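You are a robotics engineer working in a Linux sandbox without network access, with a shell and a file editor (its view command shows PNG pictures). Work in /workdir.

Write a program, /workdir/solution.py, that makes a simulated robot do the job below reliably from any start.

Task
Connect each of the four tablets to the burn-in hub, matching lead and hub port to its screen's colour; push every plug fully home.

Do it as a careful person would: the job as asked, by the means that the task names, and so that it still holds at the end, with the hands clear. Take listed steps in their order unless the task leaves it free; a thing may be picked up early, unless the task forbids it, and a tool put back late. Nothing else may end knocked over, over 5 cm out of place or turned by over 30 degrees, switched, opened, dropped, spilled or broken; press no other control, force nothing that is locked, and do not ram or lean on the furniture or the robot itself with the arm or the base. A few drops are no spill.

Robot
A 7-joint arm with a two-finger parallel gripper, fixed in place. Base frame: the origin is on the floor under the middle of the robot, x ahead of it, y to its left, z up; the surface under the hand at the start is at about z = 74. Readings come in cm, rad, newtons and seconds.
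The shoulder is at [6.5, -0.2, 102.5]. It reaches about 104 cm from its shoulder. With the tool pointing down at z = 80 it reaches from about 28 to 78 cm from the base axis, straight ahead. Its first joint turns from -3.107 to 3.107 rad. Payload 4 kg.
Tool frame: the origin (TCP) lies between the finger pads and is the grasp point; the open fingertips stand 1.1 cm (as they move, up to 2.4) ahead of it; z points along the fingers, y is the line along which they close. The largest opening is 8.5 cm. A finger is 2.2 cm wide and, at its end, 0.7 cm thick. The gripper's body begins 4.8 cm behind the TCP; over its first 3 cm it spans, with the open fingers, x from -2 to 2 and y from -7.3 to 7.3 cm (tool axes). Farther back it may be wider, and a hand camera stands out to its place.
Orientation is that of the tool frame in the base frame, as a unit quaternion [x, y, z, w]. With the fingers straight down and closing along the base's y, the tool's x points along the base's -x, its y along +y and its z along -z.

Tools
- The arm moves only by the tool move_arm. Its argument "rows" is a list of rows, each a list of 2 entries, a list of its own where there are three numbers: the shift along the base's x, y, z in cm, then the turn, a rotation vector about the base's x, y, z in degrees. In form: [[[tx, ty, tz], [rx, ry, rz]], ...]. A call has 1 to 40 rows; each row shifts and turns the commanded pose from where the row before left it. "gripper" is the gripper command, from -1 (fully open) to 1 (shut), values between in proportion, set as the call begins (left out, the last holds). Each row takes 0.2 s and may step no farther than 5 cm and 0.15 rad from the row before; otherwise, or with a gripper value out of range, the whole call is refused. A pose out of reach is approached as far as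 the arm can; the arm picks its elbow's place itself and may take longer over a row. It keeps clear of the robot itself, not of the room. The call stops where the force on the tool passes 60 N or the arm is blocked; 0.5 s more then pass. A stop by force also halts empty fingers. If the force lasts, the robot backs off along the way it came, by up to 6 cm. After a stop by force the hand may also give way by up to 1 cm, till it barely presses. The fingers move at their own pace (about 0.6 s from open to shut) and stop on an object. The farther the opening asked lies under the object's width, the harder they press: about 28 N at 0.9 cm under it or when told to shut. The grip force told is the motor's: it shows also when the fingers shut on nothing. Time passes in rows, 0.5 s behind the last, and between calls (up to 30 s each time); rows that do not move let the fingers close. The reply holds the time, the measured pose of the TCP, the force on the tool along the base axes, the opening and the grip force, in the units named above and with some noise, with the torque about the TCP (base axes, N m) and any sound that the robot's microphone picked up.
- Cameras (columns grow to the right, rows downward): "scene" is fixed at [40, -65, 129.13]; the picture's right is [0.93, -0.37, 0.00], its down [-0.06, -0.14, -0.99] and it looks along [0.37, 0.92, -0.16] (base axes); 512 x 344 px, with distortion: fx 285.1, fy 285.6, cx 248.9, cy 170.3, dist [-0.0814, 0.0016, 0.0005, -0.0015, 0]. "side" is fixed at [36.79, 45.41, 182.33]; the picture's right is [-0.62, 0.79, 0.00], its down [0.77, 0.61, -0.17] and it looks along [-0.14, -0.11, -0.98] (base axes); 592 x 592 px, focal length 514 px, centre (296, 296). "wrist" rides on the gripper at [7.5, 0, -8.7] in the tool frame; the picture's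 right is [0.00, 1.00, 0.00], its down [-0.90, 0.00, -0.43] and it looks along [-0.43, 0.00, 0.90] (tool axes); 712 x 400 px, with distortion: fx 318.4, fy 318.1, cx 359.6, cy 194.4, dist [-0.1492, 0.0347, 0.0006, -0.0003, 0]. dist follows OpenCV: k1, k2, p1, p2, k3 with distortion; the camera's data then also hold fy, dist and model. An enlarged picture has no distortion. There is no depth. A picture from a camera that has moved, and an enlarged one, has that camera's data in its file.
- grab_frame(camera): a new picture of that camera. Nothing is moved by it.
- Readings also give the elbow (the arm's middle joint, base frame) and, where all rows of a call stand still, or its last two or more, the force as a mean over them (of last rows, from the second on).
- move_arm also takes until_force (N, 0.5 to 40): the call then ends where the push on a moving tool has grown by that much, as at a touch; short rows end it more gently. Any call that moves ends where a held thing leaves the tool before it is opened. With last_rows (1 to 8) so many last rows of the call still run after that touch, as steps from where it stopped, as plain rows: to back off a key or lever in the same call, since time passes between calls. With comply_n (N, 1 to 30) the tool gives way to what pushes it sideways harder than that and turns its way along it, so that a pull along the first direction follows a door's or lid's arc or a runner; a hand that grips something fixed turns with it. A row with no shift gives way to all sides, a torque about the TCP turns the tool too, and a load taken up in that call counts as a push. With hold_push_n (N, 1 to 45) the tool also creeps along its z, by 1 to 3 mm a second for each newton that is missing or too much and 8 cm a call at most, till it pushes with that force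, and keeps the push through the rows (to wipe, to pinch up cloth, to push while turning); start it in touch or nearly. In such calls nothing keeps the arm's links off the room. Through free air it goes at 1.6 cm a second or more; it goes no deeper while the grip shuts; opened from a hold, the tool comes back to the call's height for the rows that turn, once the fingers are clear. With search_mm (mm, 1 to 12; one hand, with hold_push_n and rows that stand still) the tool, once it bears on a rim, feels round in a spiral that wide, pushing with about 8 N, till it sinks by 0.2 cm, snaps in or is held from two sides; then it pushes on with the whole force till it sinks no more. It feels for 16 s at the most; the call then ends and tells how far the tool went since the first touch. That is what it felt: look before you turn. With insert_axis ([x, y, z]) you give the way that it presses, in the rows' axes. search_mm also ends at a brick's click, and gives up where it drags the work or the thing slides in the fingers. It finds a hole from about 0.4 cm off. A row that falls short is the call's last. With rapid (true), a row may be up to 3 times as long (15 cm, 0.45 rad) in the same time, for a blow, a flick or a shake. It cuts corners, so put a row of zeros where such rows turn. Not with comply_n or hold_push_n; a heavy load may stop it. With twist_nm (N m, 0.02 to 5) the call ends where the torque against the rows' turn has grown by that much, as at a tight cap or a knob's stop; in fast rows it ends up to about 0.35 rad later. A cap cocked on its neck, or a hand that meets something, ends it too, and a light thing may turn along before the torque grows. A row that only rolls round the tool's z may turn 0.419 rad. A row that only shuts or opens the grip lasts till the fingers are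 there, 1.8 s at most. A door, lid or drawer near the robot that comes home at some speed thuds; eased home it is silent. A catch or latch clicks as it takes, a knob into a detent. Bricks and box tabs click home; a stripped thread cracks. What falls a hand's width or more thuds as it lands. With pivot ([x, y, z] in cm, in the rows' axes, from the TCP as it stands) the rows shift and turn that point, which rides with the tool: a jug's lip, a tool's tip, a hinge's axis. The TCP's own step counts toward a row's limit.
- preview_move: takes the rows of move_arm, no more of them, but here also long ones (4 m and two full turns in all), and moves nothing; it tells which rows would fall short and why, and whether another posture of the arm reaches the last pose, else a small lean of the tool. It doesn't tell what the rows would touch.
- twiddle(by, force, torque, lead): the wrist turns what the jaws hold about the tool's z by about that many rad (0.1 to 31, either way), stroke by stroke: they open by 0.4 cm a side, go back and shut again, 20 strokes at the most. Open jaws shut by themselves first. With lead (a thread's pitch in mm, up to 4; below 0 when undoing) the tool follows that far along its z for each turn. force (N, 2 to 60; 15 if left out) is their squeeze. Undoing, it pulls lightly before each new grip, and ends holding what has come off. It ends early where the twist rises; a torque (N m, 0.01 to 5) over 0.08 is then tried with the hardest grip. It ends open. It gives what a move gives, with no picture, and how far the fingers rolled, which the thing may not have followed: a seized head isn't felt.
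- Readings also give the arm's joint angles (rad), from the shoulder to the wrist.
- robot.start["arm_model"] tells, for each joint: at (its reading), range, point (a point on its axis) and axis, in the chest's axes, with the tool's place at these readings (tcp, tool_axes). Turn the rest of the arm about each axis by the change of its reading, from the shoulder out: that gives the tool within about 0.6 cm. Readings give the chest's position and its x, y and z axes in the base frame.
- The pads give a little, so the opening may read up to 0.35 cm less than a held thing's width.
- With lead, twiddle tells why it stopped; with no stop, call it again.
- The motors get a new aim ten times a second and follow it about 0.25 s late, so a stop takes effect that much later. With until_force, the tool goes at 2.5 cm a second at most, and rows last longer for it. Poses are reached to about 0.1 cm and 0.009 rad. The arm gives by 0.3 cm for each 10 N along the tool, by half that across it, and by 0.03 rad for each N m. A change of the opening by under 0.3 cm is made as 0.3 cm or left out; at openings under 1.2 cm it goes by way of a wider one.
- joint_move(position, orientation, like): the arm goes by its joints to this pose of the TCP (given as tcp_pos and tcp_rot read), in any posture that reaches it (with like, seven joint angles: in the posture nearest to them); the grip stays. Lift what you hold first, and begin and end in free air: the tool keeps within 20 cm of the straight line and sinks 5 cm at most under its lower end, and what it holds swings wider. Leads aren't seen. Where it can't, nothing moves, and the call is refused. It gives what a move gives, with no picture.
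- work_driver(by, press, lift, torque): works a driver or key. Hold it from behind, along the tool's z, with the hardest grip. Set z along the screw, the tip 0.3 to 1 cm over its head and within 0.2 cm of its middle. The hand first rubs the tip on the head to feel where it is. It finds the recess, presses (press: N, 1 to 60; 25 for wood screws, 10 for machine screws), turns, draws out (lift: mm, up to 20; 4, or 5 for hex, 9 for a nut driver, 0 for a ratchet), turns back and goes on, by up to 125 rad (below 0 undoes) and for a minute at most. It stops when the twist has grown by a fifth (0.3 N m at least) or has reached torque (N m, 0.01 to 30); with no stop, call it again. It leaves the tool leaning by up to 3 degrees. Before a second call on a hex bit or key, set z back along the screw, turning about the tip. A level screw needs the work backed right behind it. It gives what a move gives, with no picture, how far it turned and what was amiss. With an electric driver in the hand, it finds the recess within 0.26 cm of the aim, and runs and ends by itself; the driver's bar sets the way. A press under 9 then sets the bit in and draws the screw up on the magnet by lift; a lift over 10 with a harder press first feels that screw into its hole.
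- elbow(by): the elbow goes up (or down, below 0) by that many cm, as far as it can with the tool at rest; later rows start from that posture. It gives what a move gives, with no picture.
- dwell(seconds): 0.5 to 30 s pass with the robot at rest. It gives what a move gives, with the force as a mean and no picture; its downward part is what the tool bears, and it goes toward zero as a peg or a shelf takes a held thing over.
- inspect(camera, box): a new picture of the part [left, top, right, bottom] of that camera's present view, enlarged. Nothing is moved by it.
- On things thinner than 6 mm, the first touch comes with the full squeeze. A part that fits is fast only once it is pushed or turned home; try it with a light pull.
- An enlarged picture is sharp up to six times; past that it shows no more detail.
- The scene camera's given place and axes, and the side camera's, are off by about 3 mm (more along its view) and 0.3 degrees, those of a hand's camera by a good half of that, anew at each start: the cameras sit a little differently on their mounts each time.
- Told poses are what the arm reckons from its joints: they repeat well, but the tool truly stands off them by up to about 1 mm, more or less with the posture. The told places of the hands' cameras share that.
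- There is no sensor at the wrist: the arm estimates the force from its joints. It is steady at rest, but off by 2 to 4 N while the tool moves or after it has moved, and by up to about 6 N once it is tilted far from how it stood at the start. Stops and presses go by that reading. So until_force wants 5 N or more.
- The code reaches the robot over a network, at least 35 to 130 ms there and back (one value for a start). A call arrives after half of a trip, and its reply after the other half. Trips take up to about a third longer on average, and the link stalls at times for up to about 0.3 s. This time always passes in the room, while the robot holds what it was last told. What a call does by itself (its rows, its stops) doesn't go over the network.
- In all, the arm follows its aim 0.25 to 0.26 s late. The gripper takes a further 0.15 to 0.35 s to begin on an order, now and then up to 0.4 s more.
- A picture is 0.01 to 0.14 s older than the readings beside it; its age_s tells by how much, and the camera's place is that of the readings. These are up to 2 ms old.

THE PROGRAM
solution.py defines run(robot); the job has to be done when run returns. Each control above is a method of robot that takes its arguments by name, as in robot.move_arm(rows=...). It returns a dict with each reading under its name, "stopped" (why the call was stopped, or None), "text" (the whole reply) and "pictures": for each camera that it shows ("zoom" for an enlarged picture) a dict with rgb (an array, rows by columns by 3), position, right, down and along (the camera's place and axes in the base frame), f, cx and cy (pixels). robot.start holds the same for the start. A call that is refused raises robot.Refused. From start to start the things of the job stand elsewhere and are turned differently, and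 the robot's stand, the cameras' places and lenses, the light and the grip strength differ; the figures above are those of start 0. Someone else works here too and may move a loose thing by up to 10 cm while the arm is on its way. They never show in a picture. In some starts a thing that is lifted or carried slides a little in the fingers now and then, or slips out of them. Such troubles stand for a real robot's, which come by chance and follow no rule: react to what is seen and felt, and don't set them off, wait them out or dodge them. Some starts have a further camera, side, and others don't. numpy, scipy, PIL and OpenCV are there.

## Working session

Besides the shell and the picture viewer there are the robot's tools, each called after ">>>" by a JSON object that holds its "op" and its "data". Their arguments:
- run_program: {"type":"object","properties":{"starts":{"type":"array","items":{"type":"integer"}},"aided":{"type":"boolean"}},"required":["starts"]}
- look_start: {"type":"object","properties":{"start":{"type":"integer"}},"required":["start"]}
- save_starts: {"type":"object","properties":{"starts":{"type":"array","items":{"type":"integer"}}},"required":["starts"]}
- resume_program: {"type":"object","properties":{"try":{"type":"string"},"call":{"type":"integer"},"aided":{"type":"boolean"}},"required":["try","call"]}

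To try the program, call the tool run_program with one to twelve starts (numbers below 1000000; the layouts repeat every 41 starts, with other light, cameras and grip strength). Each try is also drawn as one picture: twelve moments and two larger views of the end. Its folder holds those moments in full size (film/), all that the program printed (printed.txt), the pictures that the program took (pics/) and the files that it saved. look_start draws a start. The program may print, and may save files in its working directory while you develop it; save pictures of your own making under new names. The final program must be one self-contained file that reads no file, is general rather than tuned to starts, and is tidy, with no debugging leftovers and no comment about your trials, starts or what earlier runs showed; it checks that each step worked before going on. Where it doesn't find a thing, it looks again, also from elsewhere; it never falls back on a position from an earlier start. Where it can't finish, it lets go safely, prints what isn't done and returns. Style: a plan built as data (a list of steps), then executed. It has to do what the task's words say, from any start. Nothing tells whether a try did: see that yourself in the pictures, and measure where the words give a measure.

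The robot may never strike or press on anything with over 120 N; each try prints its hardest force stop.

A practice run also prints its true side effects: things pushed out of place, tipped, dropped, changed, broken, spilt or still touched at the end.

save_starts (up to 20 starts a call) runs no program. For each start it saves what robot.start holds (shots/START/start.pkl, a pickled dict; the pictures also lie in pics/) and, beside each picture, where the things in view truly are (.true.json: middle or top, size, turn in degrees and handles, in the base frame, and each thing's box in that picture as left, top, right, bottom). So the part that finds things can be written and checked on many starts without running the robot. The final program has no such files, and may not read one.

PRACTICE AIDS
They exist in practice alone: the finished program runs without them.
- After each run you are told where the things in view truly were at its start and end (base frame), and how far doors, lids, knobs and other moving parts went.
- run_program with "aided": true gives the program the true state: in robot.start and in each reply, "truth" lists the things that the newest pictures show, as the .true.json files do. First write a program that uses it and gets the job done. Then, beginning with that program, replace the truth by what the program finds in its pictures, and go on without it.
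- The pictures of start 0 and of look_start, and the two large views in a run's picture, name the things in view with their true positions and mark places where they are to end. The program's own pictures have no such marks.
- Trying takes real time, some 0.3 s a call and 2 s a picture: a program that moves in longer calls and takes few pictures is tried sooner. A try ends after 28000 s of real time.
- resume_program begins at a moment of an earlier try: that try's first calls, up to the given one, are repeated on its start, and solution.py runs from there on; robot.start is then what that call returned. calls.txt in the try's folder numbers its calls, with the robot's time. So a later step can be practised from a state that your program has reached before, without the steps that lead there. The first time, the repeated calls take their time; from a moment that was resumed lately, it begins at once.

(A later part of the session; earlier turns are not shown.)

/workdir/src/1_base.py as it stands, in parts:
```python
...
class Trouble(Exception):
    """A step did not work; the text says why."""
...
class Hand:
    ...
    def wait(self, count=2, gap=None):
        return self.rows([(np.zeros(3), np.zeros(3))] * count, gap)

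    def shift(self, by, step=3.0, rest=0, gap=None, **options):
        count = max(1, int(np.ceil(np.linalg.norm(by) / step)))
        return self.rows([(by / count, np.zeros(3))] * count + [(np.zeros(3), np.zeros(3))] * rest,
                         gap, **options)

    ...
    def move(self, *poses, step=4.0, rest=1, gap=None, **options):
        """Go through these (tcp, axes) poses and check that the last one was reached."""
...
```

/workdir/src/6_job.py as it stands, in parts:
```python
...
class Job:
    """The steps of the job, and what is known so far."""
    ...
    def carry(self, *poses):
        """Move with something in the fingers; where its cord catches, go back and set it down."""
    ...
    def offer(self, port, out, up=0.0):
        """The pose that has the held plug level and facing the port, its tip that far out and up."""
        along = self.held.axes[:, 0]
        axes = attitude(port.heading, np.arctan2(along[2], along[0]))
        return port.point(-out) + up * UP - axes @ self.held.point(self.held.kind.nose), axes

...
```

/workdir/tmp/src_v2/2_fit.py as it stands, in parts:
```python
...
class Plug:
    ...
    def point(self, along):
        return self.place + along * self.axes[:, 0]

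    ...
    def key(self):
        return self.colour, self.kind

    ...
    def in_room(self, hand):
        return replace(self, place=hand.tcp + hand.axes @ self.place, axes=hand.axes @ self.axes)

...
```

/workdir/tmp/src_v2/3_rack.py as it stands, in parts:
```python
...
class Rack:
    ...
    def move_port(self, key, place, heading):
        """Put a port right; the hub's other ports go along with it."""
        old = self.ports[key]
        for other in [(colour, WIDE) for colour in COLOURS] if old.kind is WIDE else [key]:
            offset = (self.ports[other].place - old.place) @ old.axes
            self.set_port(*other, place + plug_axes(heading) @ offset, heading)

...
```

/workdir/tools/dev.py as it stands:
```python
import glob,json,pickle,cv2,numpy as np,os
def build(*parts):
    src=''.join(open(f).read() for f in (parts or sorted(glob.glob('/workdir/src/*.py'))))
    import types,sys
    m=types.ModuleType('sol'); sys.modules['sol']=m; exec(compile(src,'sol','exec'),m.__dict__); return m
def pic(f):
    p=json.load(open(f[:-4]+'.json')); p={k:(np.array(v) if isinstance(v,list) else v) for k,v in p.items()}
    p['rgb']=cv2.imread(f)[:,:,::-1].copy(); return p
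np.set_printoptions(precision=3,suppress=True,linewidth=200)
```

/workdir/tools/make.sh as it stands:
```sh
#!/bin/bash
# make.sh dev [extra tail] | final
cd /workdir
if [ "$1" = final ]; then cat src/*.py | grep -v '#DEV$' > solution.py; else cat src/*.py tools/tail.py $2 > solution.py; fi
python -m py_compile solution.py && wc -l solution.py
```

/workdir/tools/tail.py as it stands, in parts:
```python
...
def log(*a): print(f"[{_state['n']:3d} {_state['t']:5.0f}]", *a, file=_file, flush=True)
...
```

```bash
cd /workdir && cp -r src tmp/src_v3 && for s in 12 35 23 15 17 18 19 20 22 24; do echo "--- $s"; grep -E "HIGH|DRAW|LAY|TIP|BURIED|TROUBLE|stopped|heard|joint_move" runs/015_start$s/log.txt | cut -c1-170; grep CHECK runs/015_start$s/log.txt | tail -8 | awk '{printf "%s ", $0; print ""}' | sed 's/.*CHECK//' | cut -c1-40 | tr '\n' ';'; echo; done
```

```text
--- 12
[ 25    42]     stopped: stopped in row 24: the force on the tool changed by as much as was asked; the commanded pose now lies on the row's line, as far along as the tool
[ 73    83]     heard : snap
[112   126]     heard : snap
[131   143] DRAW 4 from [-2.965  0.017  2.012] by [-5.858  6.803  0.25 ]
[133   149]     stopped: stopped in row 13: the force on the tool changed by as much as was asked; the commanded pose now lies on the row's line, as far along as the tool
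[168   198]     heard : snap
[204   241]     heard : snap
[243   290]     heard : snap
[261   306] HIGH 2.8017149619268293
[265   315] LAY 10.5 -23.6 True 0
[301   366]     heard : snap
[337   410]     heard : snap
[373   454]     heard : snap
 yellow small [-0.009  0.002 -0.003] -1.; blue small [ 0.018 -0.012  0.037] 0.2 1; yellow wide [ 0.013 -0.007  0.055] 0.21; green wide [0.011 0.032 0.041] -0.66 0.; blue wide [0.014 0.023 0.005] 0.4 1.0 ; red wide [0.026 0.008 0.009] -0.04 1.0 ; green small [0.013 0.025 0.04 ] -0.01 0; red small [0.024 0.018 0.032] 0.42 1.0 ;
--- 35
[ 25    39]     stopped: stopped in row 22: the force on the tool changed by as much as was asked; the commanded pose now lies on the row's line, as far along as the tool
[ 52    56] BURIED it lies under the red lead
[ 82    95]     heard : snap
[100   112] BURIED it lies under the yellow lead
[111   121] BURIED it lies under the green and yellow lead
[141   154]     heard : snap
[180   197]     heard : snap
[206   234] TROUBLE the plug has slid in the fingers
[206   234] LAY 7.6 0.4 True 0
[242   286]     heard : snap
[279   332]     heard : snap
[316   378]     heard : snap
[335   398] DRAW 4 from [-2.937  0.014  2.066] by [-5.67  -7.057  0.25 ]
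[337   404]     stopped: stopped in row 15: the force on the tool changed by as much as was asked; the commanded pose now lies on the row's line, as far along as the tool
[356   432] LAY 13.4 22.4 True 0
[390   480]     heard : snap
[428   520]     heard : snap
 yellow small [ 0.004 -0.012 -0.003] -0.; blue small [0.002 0.014 0.032] 0.35 1.0; yellow wide [-0.005  0.009 -0.016] -0.1; green wide [0.003 0.03  0.043] -0.04 0.; blue wide [0.021 0.025 0.049] -0.12 0.8; red wide [0.    0.022 0.003] -0.18 0.93; green small [0.008 0.009 0.037] 0.03 1.; red small [0.006 0.023 0.054] 0.05 1.0 ;
--- 23
[ 25    39]     stopped: stopped in row 23: the force on the tool changed by as much as was asked; the commanded pose now lies on the row's line, as far along as the tool
[ 72    79]     heard : snap
[ 90    95] BURIED it lies under the yellow lead
[121   135]     heard : snap
[157   179]     heard : snap
[194   221]     heard : snap
[234   270]     heard : snap
[272   318]     heard : snap
[308   361]     heard : snap
[344   406]     heard : snap
 yellow small [ 0.017 -0.01  -0.01 ] -0.; blue small [0.023 0.015 0.026] 0.16 1.0; yellow wide [ 0.005 -0.017  0.041] 0.05; green wide [0.    0.03  0.042] -0.57 0.; blue wide [0.017 0.018 0.073] 0.57 1.0 ; red wide [0.013 0.023 0.012] -0.04 0.91; green small [0.013 0.023 0.038] -0.16 1; red small [0.005 0.017 0.021] 1.15 1.0 ;
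--- 15
[ 25    41]     stopped: stopped in row 23: the force on the tool changed by as much as was asked; the commanded pose now lies on the row's line, as far along as the tool
[ 72    82]     heard : snap
[110   125]     heard : snap
[146   174]     heard : snap
[183   218]     heard : snap
[221   267]     heard : snap
[260   317]     heard : snap
[296   362]     heard : snap
[332   406]     heard : snap
 yellow small [ 0.008 -0.015  0.028] -0.; blue small [ 0.009 -0.006  0.042] -0.15; yellow wide [-0.003  0.006  0.009] -0.8; green wide [0.014 0.03  0.038] 0.04 0.9; blue wide [0.005 0.029 0.019] 0.12 0.9 ; red wide [ 0.025 -0.014  0.089] 1.05 1.; green small [0.011 0.016 0.055] 0.14 1.; red small [0.002 0.017 0.052] 0.62 1.0 ;
--- 17
[ 27    38]     stopped: stopped in row 22: the force on the tool changed by as much as was asked; the commanded pose now lies on the row's line, as far along as the tool
[ 74    75]     heard : snap
[113   115]     heard : snap
[163   171]     heard : snap
[183   189] BURIED it lies under the yellow lead
[193   197] HIGH 2.440050187461302
[197   206] LAY 10.5 -21.7 True 0
[231   248]     heard : snap
[251   266] DRAW 4 from [-2.942 -0.048  1.973] by [-4.671  6.721  0.25 ]
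[253   272]     stopped: stopped in row 14: the force on the tool changed by as much as was asked; the commanded pose now lies on the row's line, as far along as the tool
[289   316]     heard : snap
[307   330] HIGH 2.794601700912433
[311   339] LAY 9.5 15.7 True 0
[347   386]     heard : snap
[366   404] DRAW 5 from [-3.975  0.063  2.098] by [-8.053  7.711  0.25 ]
[368   409]     stopped: stopped in row 13: the force on the tool changed by as much as was asked; the commanded pose now lies on the row's line, as far along as the tool
[402   449]     heard : snap
[438   490]     heard : snap
 yellow small [-0.012 -0.012 -0.041] -0.; blue small [-0.001  0.013  0.009] -0.1 ; yellow wide [ 0.001  0.039 -0.078] -0.6; green wide [ 0.02   0.026 -0.002] 0.02 ; blue wide [0.011 0.013 0.017] -0.08 0.8; red wide [-0.017  0.018  0.062] 1.75 0.; green small [0.012 0.013 0.046] 0.11 1.; red small [-0.004 -0.001  0.025] 0.79 1;
--- 18
[ 23    37]     stopped: stopped in row 24: the force on the tool changed by as much as was asked; the commanded pose now lies on the row's line, as far along as the tool
[ 71    77]     heard : snap
[108   120]     heard : snap
[145   162]     heard : snap
[181   203]     heard : snap
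[219   250]     heard : snap
[257   298]     heard : snap
[293   341]     heard : snap
[329   385]     heard : snap
 yellow small [ 0.011 -0.018  0.003] -0.; blue small [ 0.023 -0.032  0.034] 0.17 ; yellow wide [-0.008 -0.005 -0.008] 0.21; green wide [ 0.006 -0.002  0.064] -0.49; blue wide [ 0.009 -0.009  0.047] -0.02 ; red wide [0.006 0.014 0.061] -0.18 0.95; green small [0.014 0.011 0.03 ] 0.04 1.; red small [0.009 0.019 0.023] 0.78 1.0 ;
--- 19
[ 27    43]     stopped: stopped in row 22: the force on the tool changed by as much as was asked; the commanded pose now lies on the row's line, as far along as the tool
[ 75    83]     heard : snap
[ 93    98] BURIED it lies under the yellow lead
[124   139]     heard : snap
[160   181]     heard : snap
[179   199] DRAW 4 from [-2.902  0.023  1.888] by [-5.556  7.175  0.25 ]
[181   205]     stopped: stopped in row 14: the force on the tool changed by as much as was asked; the commanded pose now lies on the row's line, as far along as the tool
[217   251]     heard : snap
[235   266] HIGH 2.7924760385942653
[239   275] LAY 10.5 -16.0 True 0
[274   323]     heard : snap
[313   372]     heard : snap
[332   390] DRAW 7 from [-5.988  0.137  2.034] by [-0.3   14.074  0.25 ]
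[334   396]     stopped: stopped in row 14: the force on the tool changed by as much as was asked; the commanded pose now lies on the row's line, as far along as the tool
[368   443]     heard : snap
[404   488]     heard : snap
 yellow small [ 0.004 -0.015 -0.031] -0.; blue small [0.017 0.012 0.018] -0.13 1.; yellow wide [ 0.008 -0.009 -0.022] 0.08; green wide [0.01  0.005 0.029] -0.06 1.; blue wide [0.008 0.013 0.047] 0.11 0.95; red wide [0.004 0.035 0.035] 0.17 0.97 ; green small [0.017 0.014 0.048] 0.09 1.; red small [0.02  0.015 0.04 ] 0.59 1.0 ;
--- 20
[ 25    38]     stopped: stopped in row 25: the force on the tool changed by as much as was asked; the commanded pose now lies on the row's line, as far along as the tool
[ 73    80]     heard : snap
[109   123]     heard : snap
[150   167]     heard : snap
[187   208]     heard : snap
[205   225] HIGH 2.8310263897161887
[209   233] LAY 12.4 20.5 True 0
[244   281]     heard : snap
[282   328]     heard : snap
[318   369]     heard : snap
[355   413]     heard : snap
 yellow small [ 0.009 -0.005 -0.009] -0.; blue small [ 0.021 -0.016  0.036] 0.1 1; yellow wide [0.004 0.019 0.008] 0.06 1.; green wide [0.011 0.032 0.019] 0.05 1.0; blue wide [0.011 0.018 0.005] 0.19 1.0 ; red wide [0.021 0.027 0.01 ] -0.03 1.0 ; green small [0.022 0.024 0.047] 0.13 1.; red small [0.019 0.033 0.035] 0.41 1.0 ;
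--- 22
[ 25    38]     stopped: stopped in row 22: the force on the tool changed by as much as was asked; the commanded pose now lies on the row's line, as far along as the tool
[ 74    83]     heard : snap
[110   128]     heard : snap
[130   146] HIGH 2.7916190112057597
[134   155] LAY 13.4 0.4 True 0
[170   198]     heard : snap
[206   242]     heard : snap
[244   289]     heard : snap
[282   338]     heard : snap
[318   381]     heard : snap
[354   425]     heard : snap
 yellow small [ 0.004 -0.014 -0.02 ] -0.; blue small [ 0.01  -0.03   0.048] 0.29 ; yellow wide [ 0.004 -0.005 -0.053] -0.1; green wide [0.005 0.038 0.051] -0.97 0.; blue wide [ 0.002 -0.005  0.02 ] 0.41 1; red wide [-0.009  0.     0.004] 0.2 1.0; green small [0.014 0.018 0.049] -0.2 1.; red small [0.007 0.013 0.019] 0.71 1.0 ;
--- 24
[ 27    40]     stopped: stopped in row 25: the force on the tool changed by as much as was asked; the commanded pose now lies on the row's line, as far along as the tool
[ 74    78]     heard : snap
[112   115]     heard : snap
[150   158]     heard : snap
[186   199]     heard : snap
[222   240]     heard : snap
[260   284]     heard : snap
[296   323]     heard : snap
[313   339] HIGH 2.440813433507036
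[317   347] LAY 7.6 -24.6 True 0
[350   388]     heard : snap
 yellow small [ 0.006 -0.007 -0.022] -0.; blue small [0.013 0.006 0.017] 0.06 1.0; yellow wide [-0.009  0.01  -0.001] -0.1; green wide [0.002 0.019 0.056] -0.1 0.8; blue wide [0.006 0.004 0.053] 0.38 0.93; red wide [-0.004  0.032  0.024] -0.57 0; green small [0.019 0.008 0.038] 0.1 1.0; red small [0.006 0.021 0.025] 0.99 1.0 ;
```

View /workdir/runs/015_start17/film.png

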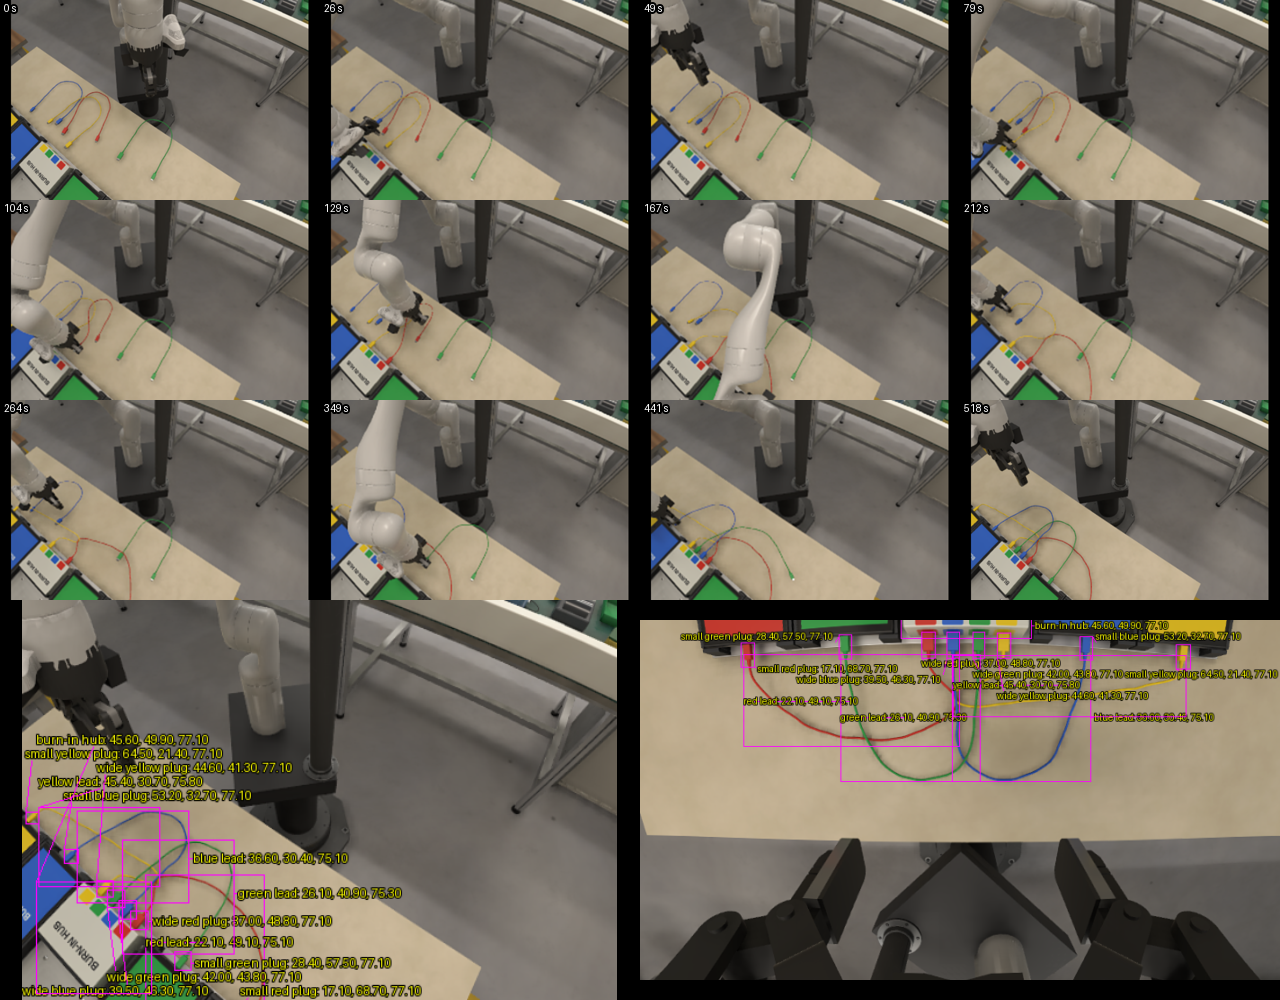

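```bash
cd /workdir && ls runs/015_start17/film runs/015_start17 | head -80; sed -n '/== connect the wide blue plug 0/,/LAY/p' runs/015_start35/log.txt | cut -c1-220; grep -n "" runs/015_start17/log.txt | sed -n '/\[115/,/\[166/p' | cut -c1-200
```

```text
runs/015_start17:
calls.txt
chart_025.png
chart_035.png
chart_050.png
chart_088.png
chart_127.png
chart_179.png
chart_190.png
chart_208.png
chart_245.png
chart_265.png
chart_303.png
chart_322.png
chart_361.png
chart_380.png
chart_416.png
cord_249.pkl
cord_364.pkl
film
film.png
held_062.pkl
held_100.pkl
held_138.pkl
held_151.pkl
held_219.pkl
held_277.pkl
held_334.pkl
held_391.pkl
held_427.pkl
hover_054.png
hover_092.png
hover_130.png
hover_183.png
hover_193.png
hover_211.png
hover_249.png
hover_269.png
hover_307.png
hover_326.png
hover_364.png
hover_383.png
hover_419.png
log.txt
pics
port_014.pkl
port_016.pkl
port_018.pkl
port_060.pkl
port_063.pkl
port_080.pkl
port_098.pkl
port_101.pkl
port_119.pkl
port_136.pkl
port_139.pkl
port_152.pkl
port_169.pkl
port_217.pkl
port_220.pkl
port_237.pkl
port_275.pkl
port_278.pkl
port_295.pkl
port_332.pkl
port_335.pkl
port_353.pkl
port_389.pkl
port_392.pkl
port_408.pkl
port_425.pkl
port_428.pkl
port_444.pkl
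port_447.pkl
port_450.pkl
port_453.pkl
port_456.pkl
port_459.pkl
port_462.pkl
port_465.pkl
[187   204] == connect the wide blue plug 0
[195   207]   match blue [('wide', False, 5.19, 1.0), ('wide', True, 4.62, 1.0), ('small', False, 4.19, 0.6), ('small', True, 3.73, 0.61)]
[196   207]   match blue [('small', False, 4.18, 1.0), ('small', True, 4.27, 1.0)]
[198   213]   match blue [('wide', False, 4.49, 1.0), ('wide', True, 3.01, 0.45), ('small', False, 3.51, 0.48), ('small', True, 2.47, 0.01)]
[198   213] plug [44.626 32.579 74.574] out 11.8 left -21.6 head -1 edge False pitch -0.0 direct True covered False 2.8
[201   220]   grip gap 1.61 [ 0.017  0.056 -0.037] [ 0.7 -0.6  0.6]
[204   232]   port blue wide [ 0.044  0.034 -0.001] 0.01 1.0 0.021
[206   234]   held blue wide [0.002 0.058 0.063] tip [-0.024  0.06   0.275] [ -1.8 -13.6  -0.1] 1.0
[206   234] TROUBLE the plug has slid in the fingers
[206   234] LAY 7.6 0.4 True 0
```

```bash
cd /workdir && cat tools/heldfit.py | head -60; python tools/heldfit.py runs/015_start35/held_206.pkl; awk '/== connect/{n++} n==3' runs/015_start17/log.txt | cut -c1-200; ls runs/015_start17/film; grep -h "held" runs/015_start*/log.txt | awk -F'[][]' '{print $8}' | awk '{print $2}' | sort -n | tr '\n' ' '
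```

```text
import sys; sys.path.insert(0,'/workdir/tools')
from dev import *
from dataclasses import replace
m=build()
class FakeHand(m.Hand):
    def __init__(s,tcp,axes,gap): s.tcp,s.axes,s.gap=tcp,axes,gap
def load(f):
    v,g,p,tcp,axes,gap=pickle.load(open(f,'rb'))
    view=m.View.__new__(m.View); view.__dict__.update(v)
    mk=lambda d: m.Plug(**dict(d,kind=m.WIDE if d['kind']=='wide' else m.SMALL))
    return view,mk(g),mk(p),FakeHand(tcp,axes,gap)
def draw(view,plug,hand,txt=''):
    im=view.rgb[:,:,::-1].copy()
    e=m.plug_outline(plug.kind,plug.colour,(view.position-plug.place)@plug.axes,True)
    pts=plug.place+e[0]@plug.axes.T
    hid=hand.in_line_with_fingers(view.position,pts)
    for q,h in zip(view.project(pts),hid):
        cv2.circle(im,(int(round(q[0])),int(round(q[1]))),1,(0,0,255) if h else (0,255,0),-1)
    cv2.putText(im,txt,(5,20),0,0.6,(255,255,255),2)
    return im
def sheet(ims,out,cols=2):
    ims=list(ims)
    while len(ims)%cols: ims.append(ims[0]*0)
    cv2.imwrite(out,np.vstack([np.hstack(ims[i:i+cols]) for i in range(0,len(ims),cols)]))
if __name__=='__main__':
    ims=[]
    for f in sys.argv[1:]:
        view,g,p,hand=load(f)
        t=p.in_tool(hand); print(f,t.place,np.degrees(np.arctan2(t.axes[2,0],t.axes[0,0])).round(1),'tool pitch',np.degrees(m.angles_of(hand.axes)[1]).round(1))
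        ims.append(draw(view,p,hand,f[-22:]))
    sheet(ims,'/workdir/tmp/a.png')
runs/015_start35/held_206.pkl [ 1.549 -0.058  1.975] -13.5 tool pitch 0.1
[120   122] == connect the small red plug 0
[128   124]   match red [('small', False, 3.3, 1.0), ('small', True, 2.61, 1.0)]
[130   130]   match red [('small', False, 3.13, 1.0), ('small', True, 2.3, 0.47)]
[130   130] plug [25.876 40.562 74.482] out 14.5 left 6.8 head 8 edge False pitch -0.0 direct True covered False 2.4
[133   135]   grip gap 1.23 [0.016 0.013 0.094] [-0.5 -0.3  1.6]
[136   150]   port red small [ 0.253 -0.56  -0.012] -0.1 1.0 0.086
[138   151]   held red small [-0.037 -0.012 -0.032] tip [-0.037 -0.013 -0.044] [ 0.2  1.  -0. ] 1.0
[139   151]   port red small [-0.024 -0.022  0.015] 0.09 0.81 0.023
[141   154]   push -0.53 -0.562 [ 0.6 -0.7  0.3] [-0.044 -0.049] 
[142   154]   push -0.33 -0.301 [-1.1 -1.2  0.6] [-0.023 -0.059] 
[143   155]   push -0.13 -0.142 [-0.1 -1.   2.6] [ 0.014 -0.033] 
[144   156]   push 0.07 0.013 [-1.3 -0.6  1.6] [0.057 0.007] 
[145   157]   push 0.27 0.09 [-3.2 -0.4  1.3] [ 0.06  -0.015] 
[146   157]   push 0.47 0.093 [-7.8 -1.8  3.9] [ 0.059 -0.015] 
[147   158]   push 0.67 0.089 [-10.1  -2.3   4.5] [ 0.067 -0.016] 
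[151   162]   held red small [ 0.026  0.06  -0.028] tip [ 0.026  0.061 -0.042] [0.1 1.2 0.1] 1.0
[152   162]   port red small [ 0.046 -0.035 -0.008] 0.14 0.79 0.023
[154   164]   push -0.53 -0.593 [-0.6  0.8  0. ] [0.004 0.03 ] 
[155   165]   push -0.33 -0.38 [-1.6  2.8 -0.2] [ 0.032 -0.05 ] 
[156   166]   push -0.13 -0.147 [-1.1  1.9 -1.1] [ 0.038 -0.03 ] 
[157   166]   push 0.07 -0.055 [-2.   1.5 -1.1] [ 0.045 -0.05 ] 
[158   167]   push 0.27 0.118 [-3.9  2.3 -1.8] [ 0.006 -0.04 ] 
[159   168]   push 0.47 0.162 [-5.8  2.6 -0.9] [-0.004 -0.036] 
[160   169]   push 0.67 0.222 [-7.4  2.3 -1.2] [ 0.061 -0.06 ] 
[161   169]   push 0.87 0.33 [-9.3  2.6 -0.4] [ 0.063 -0.054] 
[162   170]   push 1.07 0.508 [-9.8  2.2  0.1] [ 0.088 -0.04 ] 
[163   171]     heard : snap
[163   171]   push 1.27 0.689 [-11.1   1.7   1.7] [ 0.079 -0.066] SNAP
[164   172]   push 1.47 0.686 [-13.2   0.9   2.9] [ 0.071 -0.076] 
[169   178]   port red small [-0.026  0.011  0.029] -0.07 1.0 0.038
[170   178] CHECK red small [ 0.001  0.003 -0.004] 0.11 1.0
00_0s.png
01_26s.png
02_49s.png
03_79s.png
04_104s.png
05_129s.png
06_167s.png
07_212s.png
08_264s.png
09_349s.png
10_441s.png
11_518s.png
-13.6 -1.8 -1.6 -1.5 -1.5 -1.4 -1.2 -1. -0.4 -0.1 0. 0.1 0.1 0.1 0.1 0.1 0.2 0.2 0.2 0.3 0.3 0.3 0.3 0.3 0.3 0.3 0.4 0.4 0.4 0.4 0.4 0.4 0.4 0.5 0.5 0.5 0.5 0.5 0.6 0.6 0.6 0.6 0.7 0.7 0.7 0.7 0.7 0.7 0.8 0.8 0.8 0.8 0.8 0.8 0.8 0.8 0.8 0.8 0.8 0.9 0.9 0.9 0.9 0.9 1. 1. 1. 1. 1.1 1.1 1.1 1.1 1.2 1.2 1.3 1.3 2.5 2.7 3.2 3.6 4.5 4.5 
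```

View /workdir/tmp/a.png

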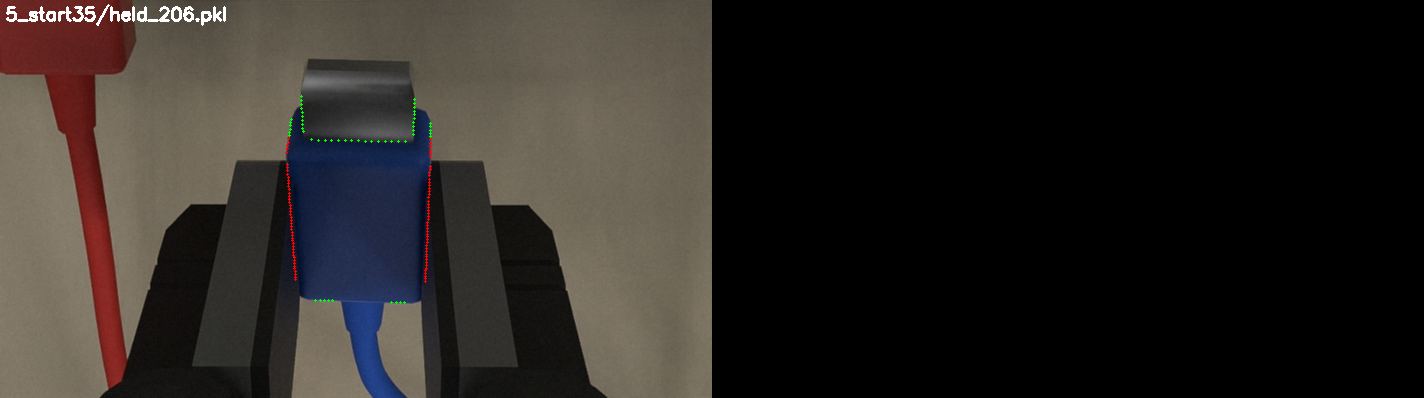

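```bash
cd /workdir && cat tools/tail.py && cat > tmp/exp_trouble.py <<'EOF'


# experiment: rehearse recoveries
_rng = None
_done = {}
_insert, _push, _init = Job.insert, Job.push, Job.__init__


def _new_init(self, robot):
    global _rng
    _init(self, robot)
    _rng = np.random.default_rng(int(abs(robot.start["pictures"]["wrist"]["f"]) * 1000))
    kinds = ["mid", "port", "port", "half", "half", "lost", None, None]
    _rng.shuffle(kinds)
    self.todo = list(kinds)


def _drop(self):
    self.hand.wait(4, gap=self.hand.gap + 0.7)
    self.hand.wait(4, gap=0)
    raise Trouble("EXPERIMENT drop")


def _new_insert(self, key):
    what = None
    if key not in _done:
        what = _done[key] = self.todo.pop(0)
        log('EXP', key[0], key[1].name, what)
    port = self.rack.ports[key]
    if what == "mid":
        tcp, axes = self.offer(port, 5, 2)
        self.carry((0.3 * self.hand.tcp + 0.7 * tcp, axes))
        _drop(self)
    if what == "port":
        self.carry(self.offer(port, 5, 2))
        self.hand.move(self.offer(port, 1.7, 1.5), step=1.5, rest=2)
        _drop(self)
    if what == "lost":
        self.rack.move_port(key, port.place + port.axes @ [-2.0, 5.0, 0], port.heading)
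    self.half = what == "half"
    return _insert(self, key)


def _new_push(self, port):
    if not getattr(self, "half", False):
        return _push(self, port)
    hand, inward = self.hand, port.axes[:, 0]

    def progress():
        offset = self.held.in_room(hand).point(port.kind.nose) - port.place
        return offset @ inward, offset - (offset @ inward) * inward
    depth, miss = progress()
    asked = depth
    while depth < 0.45 * port.kind.nose and asked - depth < 0.7:
        hand.shift(0.12 * inward - (0.5 * miss if depth < 0 else 0))
        asked += 0.12
        depth, miss = progress()
    hand.shift((depth - asked + 0.05) * inward, step=0.3)
    log('EXP half depth', depth)
    if depth > 0.25:
        self.half = False
        return 0.4
    return depth


Job.__init__, Job.insert, Job.push = _new_init, _new_insert, _new_push
EOF
tools/make.sh dev tmp/exp_trouble.py
```

```text
import pickle as _pickle, traceback as _tb
np.set_printoptions(precision=3, suppress=True, linewidth=220)
_file = open('log.txt', 'w'); _state = dict(t=0.0, n=0)
def log(*a): print(f"[{_state['n']:3d} {_state['t']:5.0f}]", *a, file=_file, flush=True)
def keep(name, thing):
    f = f"{name}_{_state['n']:03d}"
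    if isinstance(thing, Chart):
        im = (np.where(thing.seen[..., None], 200, 120) * np.ones(3)).astype(np.uint8)
        for c, col in zip(COLOURS, [(0, 0, 255), (0, 160, 0), (255, 0, 0), (0, 220, 220)]): im[thing.masks[c]] = col
        cv2.imwrite(f + '.png', im[::-1, ::-1])
    elif isinstance(thing, View): cv2.imwrite(f + '.png', thing.rgb[:, :, ::-1])
    else:
        def plain(x):
            if isinstance(x, View): return dict(x.__dict__)
            if isinstance(x, Chart): return dict(middle=x.middle, step=x.step, eye=x.eye, directions=x.directions, masks={k: np.packbits(v) for k, v in x.masks.items()}, shape=x.seen.shape)
            if isinstance(x, Plug): return dict(x.__dict__, kind=x.kind.name)
            return x
        _pickle.dump([plain(x) for x in thing], open(f + '.pkl', 'wb'))
class _Spy:
    def __init__(s, r): s.r = r; s.start = r.start; s.Refused = r.Refused
    def __getattr__(s, name):
        def call(**k):
            _state['n'] += 1
            reply = getattr(s.r, name)(**k); _state['t'] = reply.get('t', _state['t'])
            if reply.get('stopped'): log('    stopped:', reply['stopped'])
            if 'heard' in reply.get('text', ''): log('    heard', reply['text'].split('heard')[1][:60].split('\n')[0])
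            return reply
        return call
_run = run
def run(robot):
    try: _run(_Spy(robot))
    except Exception:
        log(_tb.format_exc()); raise
1574 solution.py
```

>>> {"op": "run_program", "data": {"starts": [25,26,27,28,30,31]}}

```text
start 25: the program ran to its end; ended at 750 s after 667 calls; force stops 0; side effects: none; picture: runs/016_start25/film.png
truly, at the start (base frame, cm): red lead middle [30.8, 25.2, 74.2]; wide red plug middle [45.9, 29.3, 74.4], turned -41.0 degrees; small red plug middle [35.0, 40.4, 74.4], turned -45.0 degrees; green lead middle [6.1, 42.1, 73.6]; wide green plug middle [21.8, 42.5, 74.4], turned -59.0 degrees; small green plug middle [13.7, 55.8, 74.4], turned -58.0 degrees; blue lead middle [51.7, 16.0, 74.2]; wide blue plug middle [56.3, 31.1, 74.4], turned -46.0 degrees; small blue plug middle [66.9, 19.7, 74.4], turned -47.0 degrees; yellow lead middle [45.2, 15.8, 74.3]; wide yellow plug middle [42.9, 31.1, 74.4], turned -25.0 degrees; small yellow plug middle [57.2, 26.1, 74.4], turned -20.0 degrees; burn-in hub middle [56.2, 46.3, 77.1], turned -45.0 degrees; green screen tablet middle [47.9, 62.8, 77.1], turned -45.0 degrees
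truly, at the end (base frame, cm): red lead middle [28.5, 47.4, 75.3]; wide red plug middle [47.5, 45.4, 77.1], turned -46.0 degrees; small red plug middle [27.7, 65.2, 77.1], turned -45.0 degrees; green lead middle [34.3, 42.1, 75.2]; wide green plug middle [52.5, 40.2, 77.1], turned -46.0 degrees; small green plug middle [39.0, 53.9, 77.1], turned -44.0 degrees; blue lead middle [44.8, 34.7, 75.4]; wide blue plug middle [49.9, 42.8, 77.1], turned -48.0 degrees; small blue plug middle [63.6, 29.2, 77.0], turned -53.0 degrees; yellow lead middle [56.6, 18.8, 75.1]; wide yellow plug middle [55.0, 37.6, 77.1], turned -45.0 degrees; small yellow plug middle [75.1, 17.8, 77.1], turned -45.0 degrees; burn-in hub middle [56.2, 46.3, 77.1], turned -46.0 degrees
Could not connect the wide blue plug: EXPERIMENT drop.
Could not connect the small yellow plug: EXPERIMENT drop.
Could not connect the small blue plug: EXPERIMENT drop.
Could not connect the wide yellow plug: the plug was not found.
Could not connect the wide red plug: the marks over the red port could not be measured.
Could not connect the wide red plug: the arm fell short of its aim (stopped in row 10: the force on the tool changed by as much as was asked; the commanded pose now lies on the row's line, as far along as the tool got).
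All eight plugs are home.

start 26: the program ran to its end; ended at 938 s after 773 calls; force stops 0; side effects: none; picture: runs/016_start26/film.png
truly, at the start (base frame, cm): red lead middle [30.9, 19.3, 74.3]; wide red plug middle [45.8, 23.7, 74.4], turned -41.0 degrees; small red plug middle [34.8, 34.9, 74.4], turned -43.0 degrees; green lead middle [9.2, 33.1, 73.7]; wide green plug middle [21.7, 42.4, 74.4], turned -23.0 degrees; small green plug middle [7.4, 48.7, 74.4], turned -24.0 degrees; blue lead middle [43.6, -1.2, 73.7]; wide blue plug middle [42.3, 14.5, 74.5], turned -25.0 degrees; small blue plug middle [56.4, 7.9, 74.4], turned -25.0 degrees; yellow lead middle [42.8, 13.6, 74.2]; wide yellow plug middle [41.7, 29.2, 74.4], turned -27.0 degrees; small yellow plug middle [55.8, 22.7, 74.4], turned -26.0 degrees; green screen tablet middle [44.4, 59.3, 77.1], turned -45.0 degrees; burn-in hub middle [52.7, 42.8, 77.1], turned -45.0 degrees; red screen tablet middle [33.1, 70.6, 77.1], turned -45.0 degrees
truly, at the end (base frame, cm): red lead middle [27.0, 41.4, 75.1]; wide red plug middle [43.7, 41.6, 77.1], turned -49.0 degrees; small red plug middle [24.3, 61.4, 77.1], turned -36.0 degrees; green lead middle [31.6, 36.9, 75.8]; wide green plug middle [48.9, 36.5, 77.1], turned -45.0 degrees; small green plug middle [35.4, 50.4, 77.0], turned -45.0 degrees; blue lead middle [43.5, 23.4, 75.2]; wide blue plug middle [46.4, 39.0, 77.1], turned -45.0 degrees; small blue plug middle [60.3, 25.6, 77.1], turned -45.0 degrees; yellow lead middle [52.7, 15.5, 75.2]; wide yellow plug middle [51.5, 33.9, 77.1], turned -45.0 degrees; small yellow plug middle [71.6, 14.3, 77.1], turned -45.0 degrees; burn-in hub middle [52.5, 42.6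, 77.1], turned -45.0 degrees
Could not connect the wide yellow plug: EXPERIMENT drop.
Could not connect the wide red plug: EXPERIMENT drop.
Could not connect the small yellow plug: EXPERIMENT drop.
Could not connect the small blue plug: the marks over the blue port could not be measured.
Could not connect the wide green plug: the plug could not be laid clear for a grip.
Could not connect the wide green plug: the arm fell short of its aim (stopped in row 11: the force on the tool changed by as much as was asked; the commanded pose now lies on the row's line, as far along as the tool got).
All eight plugs are home.

start 27: the program ran to its end; ended at 773 s after 644 calls; force stops 0; side effects: none; picture: runs/016_start27/film.png
truly, at the start (base frame, cm): red lead middle [24.3, 38.9, 74.2]; wide red plug middle [39.5, 34.6, 74.4], turned -76.0 degrees; small red plug middle [35.7, 49.7, 74.4], turned -76.0 degrees; green lead middle [4.6, 48.4, 74.1]; wide green plug middle [19.3, 54.1, 74.4], turned -39.0 degrees; small green plug middle [7.1, 63.9, 74.4], turned -39.0 degrees; blue lead middle [50.0, 2.1, 74.1]; wide blue plug middle [45.2, 17.1, 74.4], turned -12.0 degrees; small blue plug middle [60.4, 13.9, 74.4], turned -12.0 degrees; yellow lead middle [30.5, 29.8, 74.3]; wide yellow plug middle [41.6, 40.9, 74.4], turned -75.0 degrees; small yellow plug middle [45.8, 25.9, 74.4], turned -75.0 degrees; burn-in hub middle [49.1, 53.4, 77.1], turned -45.0 degrees
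truly, at the end (base frame, cm): red lead middle [22.8, 52.9, 75.1]; wide red plug middle [40.5, 52.4, 77.1], turned -45.0 degrees; small red plug middle [20.7, 72.3, 77.1], turned -44.0 degrees; green lead middle [27.3, 48.4, 75.4]; wide green plug middle [45.6, 47.3, 77.1], turned -46.0 degrees; small green plug middle [31.9, 61.0, 77.1], turned -46.0 degrees; blue lead middle [40.9, 33.1, 75.3]; wide blue plug middle [43.0, 49.9, 77.1], turned -45.0 degrees; small blue plug middle [56.7, 36.2, 77.1], turned -45.0 degrees; yellow lead middle [49.1, 26.4, 75.2]; wide yellow plug middle [48.1, 44.8, 77.1], turned -45.0 degrees; small yellow plug middle [68.0, 24.9, 77.1], turned -45.0 degrees; burn-in hub middle [49.2, 53.4, 77.1], turned -45.0 degrees
Could not connect the wide yellow plug: EXPERIMENT drop.
Could not connect the small red plug: EXPERIMENT drop.
Could not connect the wide blue plug: EXPERIMENT drop.
Could not connect the wide red plug: the marks over the red port could not be measured.
All eight plugs are home.

start 28: the program ran to its end; ended at 945 s after 730 calls; force stops 0; side effects: none; picture: runs/016_start28/film.png
truly, at the start (base frame, cm): red lead middle [22.9, 35.8, 74.2]; wide red plug middle [38.7, 35.5, 74.4], turned -61.0 degrees; small red plug middle [31.2, 49.2, 74.4], turned -61.0 degrees; green lead middle [6.3, 54.3, 74.2]; wide green plug middle [21.9, 52.2, 74.4], turned -68.0 degrees; small green plug middle [16.0, 66.6, 74.4], turned -68.0 degrees; blue lead middle [56.9, 5.1, 74.2]; wide blue plug middle [60.6, 20.4, 74.4], turned -43.0 degrees; small blue plug middle [72.0, 9.8, 74.4], turned -43.0 degrees; yellow lead middle [42.7, 19.9, 74.2]; wide yellow plug middle [45.9, 35.3, 74.4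], turned -42.0 degrees; small yellow plug middle [57.6, 24.9, 74.4], turned -42.0 degrees
truly, at the end (base frame, cm): red lead middle [26.9, 49.1, 75.2]; wide red plug middle [44.0, 48.9, 77.1], turned -45.0 degrees; small red plug middle [24.2, 68.8, 77.1], turned -45.0 degrees; green lead middle [30.9, 44.6, 75.4]; wide green plug middle [49.1, 43.8, 77.1], turned -45.0 degrees; small green plug middle [35.5, 57.4, 77.1], turned -46.0 degrees; blue lead middle [46.6, 28.3, 75.3]; wide blue plug middle [46.6, 46.3, 77.1], turned -44.0 degrees; small blue plug middle [60.2, 32.6, 77.1], turned -43.0 degrees; yellow lead middle [51.6, 25.3, 75.2]; wide yellow plug middle [51.7, 41.2, 77.1], turned -45.0 degrees; small yellow plug middle [71.6, 21.4, 77.1], turned -45.0 degrees; burn-in hub middle [52.7, 49.9, 77.1], turned -45.0 degrees
Could not connect the wide yellow plug: EXPERIMENT drop.
Could not connect the wide red plug: EXPERIMENT drop.
Could not connect the small red plug: the marks over the red port could not be measured.
Could not connect the small yellow plug: EXPERIMENT drop.
Could not connect the wide blue plug: the marks over the blue port could not be measured.
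Could not connect the small red plug: the marks over the red port could not be measured.
Could not connect the small red plug: the marks over the red port could not be measured.
All eight plugs are home.

start 30: the program ran to its end; ended at 858 s after 719 calls; force stops 0; side effects: none; picture: runs/016_start30/film.png
truly, at the start (base frame, cm): red lead middle [30.0, 40.7, 74.3]; wide red plug middle [43.0, 49.6, 74.4], turned -26.0 degrees; small red plug middle [28.9, 56.4, 74.4], turned -26.0 degrees; green lead middle [10.5, 56.8, 74.2]; wide green plug middle [26.1, 58.7, 74.4], turned -53.0 degrees; small green plug middle [16.7, 71.2, 74.4], turned -53.0 degrees; blue lead middle [39.9, 15.3, 73.5]; wide blue plug middle [49.8, 27.3, 74.4], turned -70.0 degrees; small blue plug middle [55.3, 12.7, 74.4], turned -69.0 degrees; yellow lead middle [30.5, 31.7, 74.2]; wide yellow plug middle [35.6, 46.6, 74.4], turned -48.0 degrees; small yellow plug middle [45.9, 34.9, 74.4], turned -48.0 degrees
truly, at the end (base frame, cm): red lead middle [32.3, 52.2, 75.2]; wide red plug middle [47.5, 52.4, 77.1], turned -46.0 degrees; small red plug middle [27.7, 72.3, 77.1], turned -45.0 degrees; green lead middle [35.8, 45.6, 75.2]; wide green plug middle [52.7, 47.3, 77.1], turned -44.0 degrees; small green plug middle [39.0, 61.0, 77.1], turned -45.0 degrees; blue lead middle [47.9, 33.2, 75.2]; wide blue plug middle [50.1, 49.9, 77.1], turned -45.0 degrees; small blue plug middle [63.8, 36.2, 77.1], turned -45.0 degrees; yellow lead middle [56.6, 26.1, 75.0]; wide yellow plug middle [55.2, 44.8, 77.1], turned -45.0 degrees; small yellow plug middle [75.1, 24.9, 77.1], turned -45.0 degrees; burn-in hub middle [56.2, 53.4, 77.1], turned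 -45.0 degrees
Could not connect the wide red plug: EXPERIMENT drop.
Could not connect the wide yellow plug: EXPERIMENT drop.
Could not connect the small red plug: EXPERIMENT drop.
Could not connect the wide blue plug: the marks over the blue port could not be measured.
All eight plugs are home.

start 31: the program ran to its end; ended at 767 s after 648 calls; force stops 0; side effects: none; picture: runs/016_start31/film.png
truly, at the start (base frame, cm): red lead middle [23.6, 36.1, 74.2]; wide red plug middle [39.1, 38.6, 74.4], turned -51.0 degrees; small red plug middle [29.3, 50.7, 74.4], turned -51.0 degrees; green lead middle [6.3, 49.8, 74.2]; wide green plug middle [20.7, 56.1, 74.4], turned -37.0 degrees; small green plug middle [8.2, 65.4, 74.4], turned -37.0 degrees; blue lead middle [34.0, 13.4, 74.2]; wide blue plug middle [44.3, 25.3, 74.4], turned -67.0 degrees; small blue plug middle [49.6, 10.6, 74.4], turned -70.0 degrees; yellow lead middle [35.0, 18.1, 74.2]; wide yellow plug middle [41.6, 32.0, 74.4], turned -54.0 degrees; small yellow plug middle [51.0, 19.5, 74.4], turned -57.0 degrees
truly, at the end (base frame, cm): red lead middle [23.6, 45.5, 75.1]; wide red plug middle [40.5, 45.3, 77.1], turned -45.0 degrees; small red plug middle [20.6, 65.2, 77.1], turned -45.0 degrees; green lead middle [32.0, 39.1, 76.7]; wide green plug middle [45.6, 40.2, 77.1], turned -45.0 degrees; small green plug middle [32.0, 53.9, 77.1], turned -44.0 degrees; blue lead middle [39.9, 27.1, 75.2]; wide blue plug middle [43.1, 42.8, 77.1], turned -45.0 degrees; small blue plug middle [56.7, 29.2, 77.1], turned -45.0 degrees; yellow lead middle [49.4, 19.0, 75.4]; wide yellow plug middle [48.2, 37.7, 77.1], turned -45.0 degrees; small yellow plug middle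 [68.0, 17.8, 77.1], turned -46.0 degrees; burn-in hub middle [49.2, 46.4, 77.1], turned -45.0 degrees
Could not connect the wide red plug: EXPERIMENT drop.
Could not connect the wide yellow plug: EXPERIMENT drop.
Could not connect the small red plug: EXPERIMENT drop.
Could not connect the small blue plug: the marks over the blue port could not be measured.
All eight plugs are home.
```

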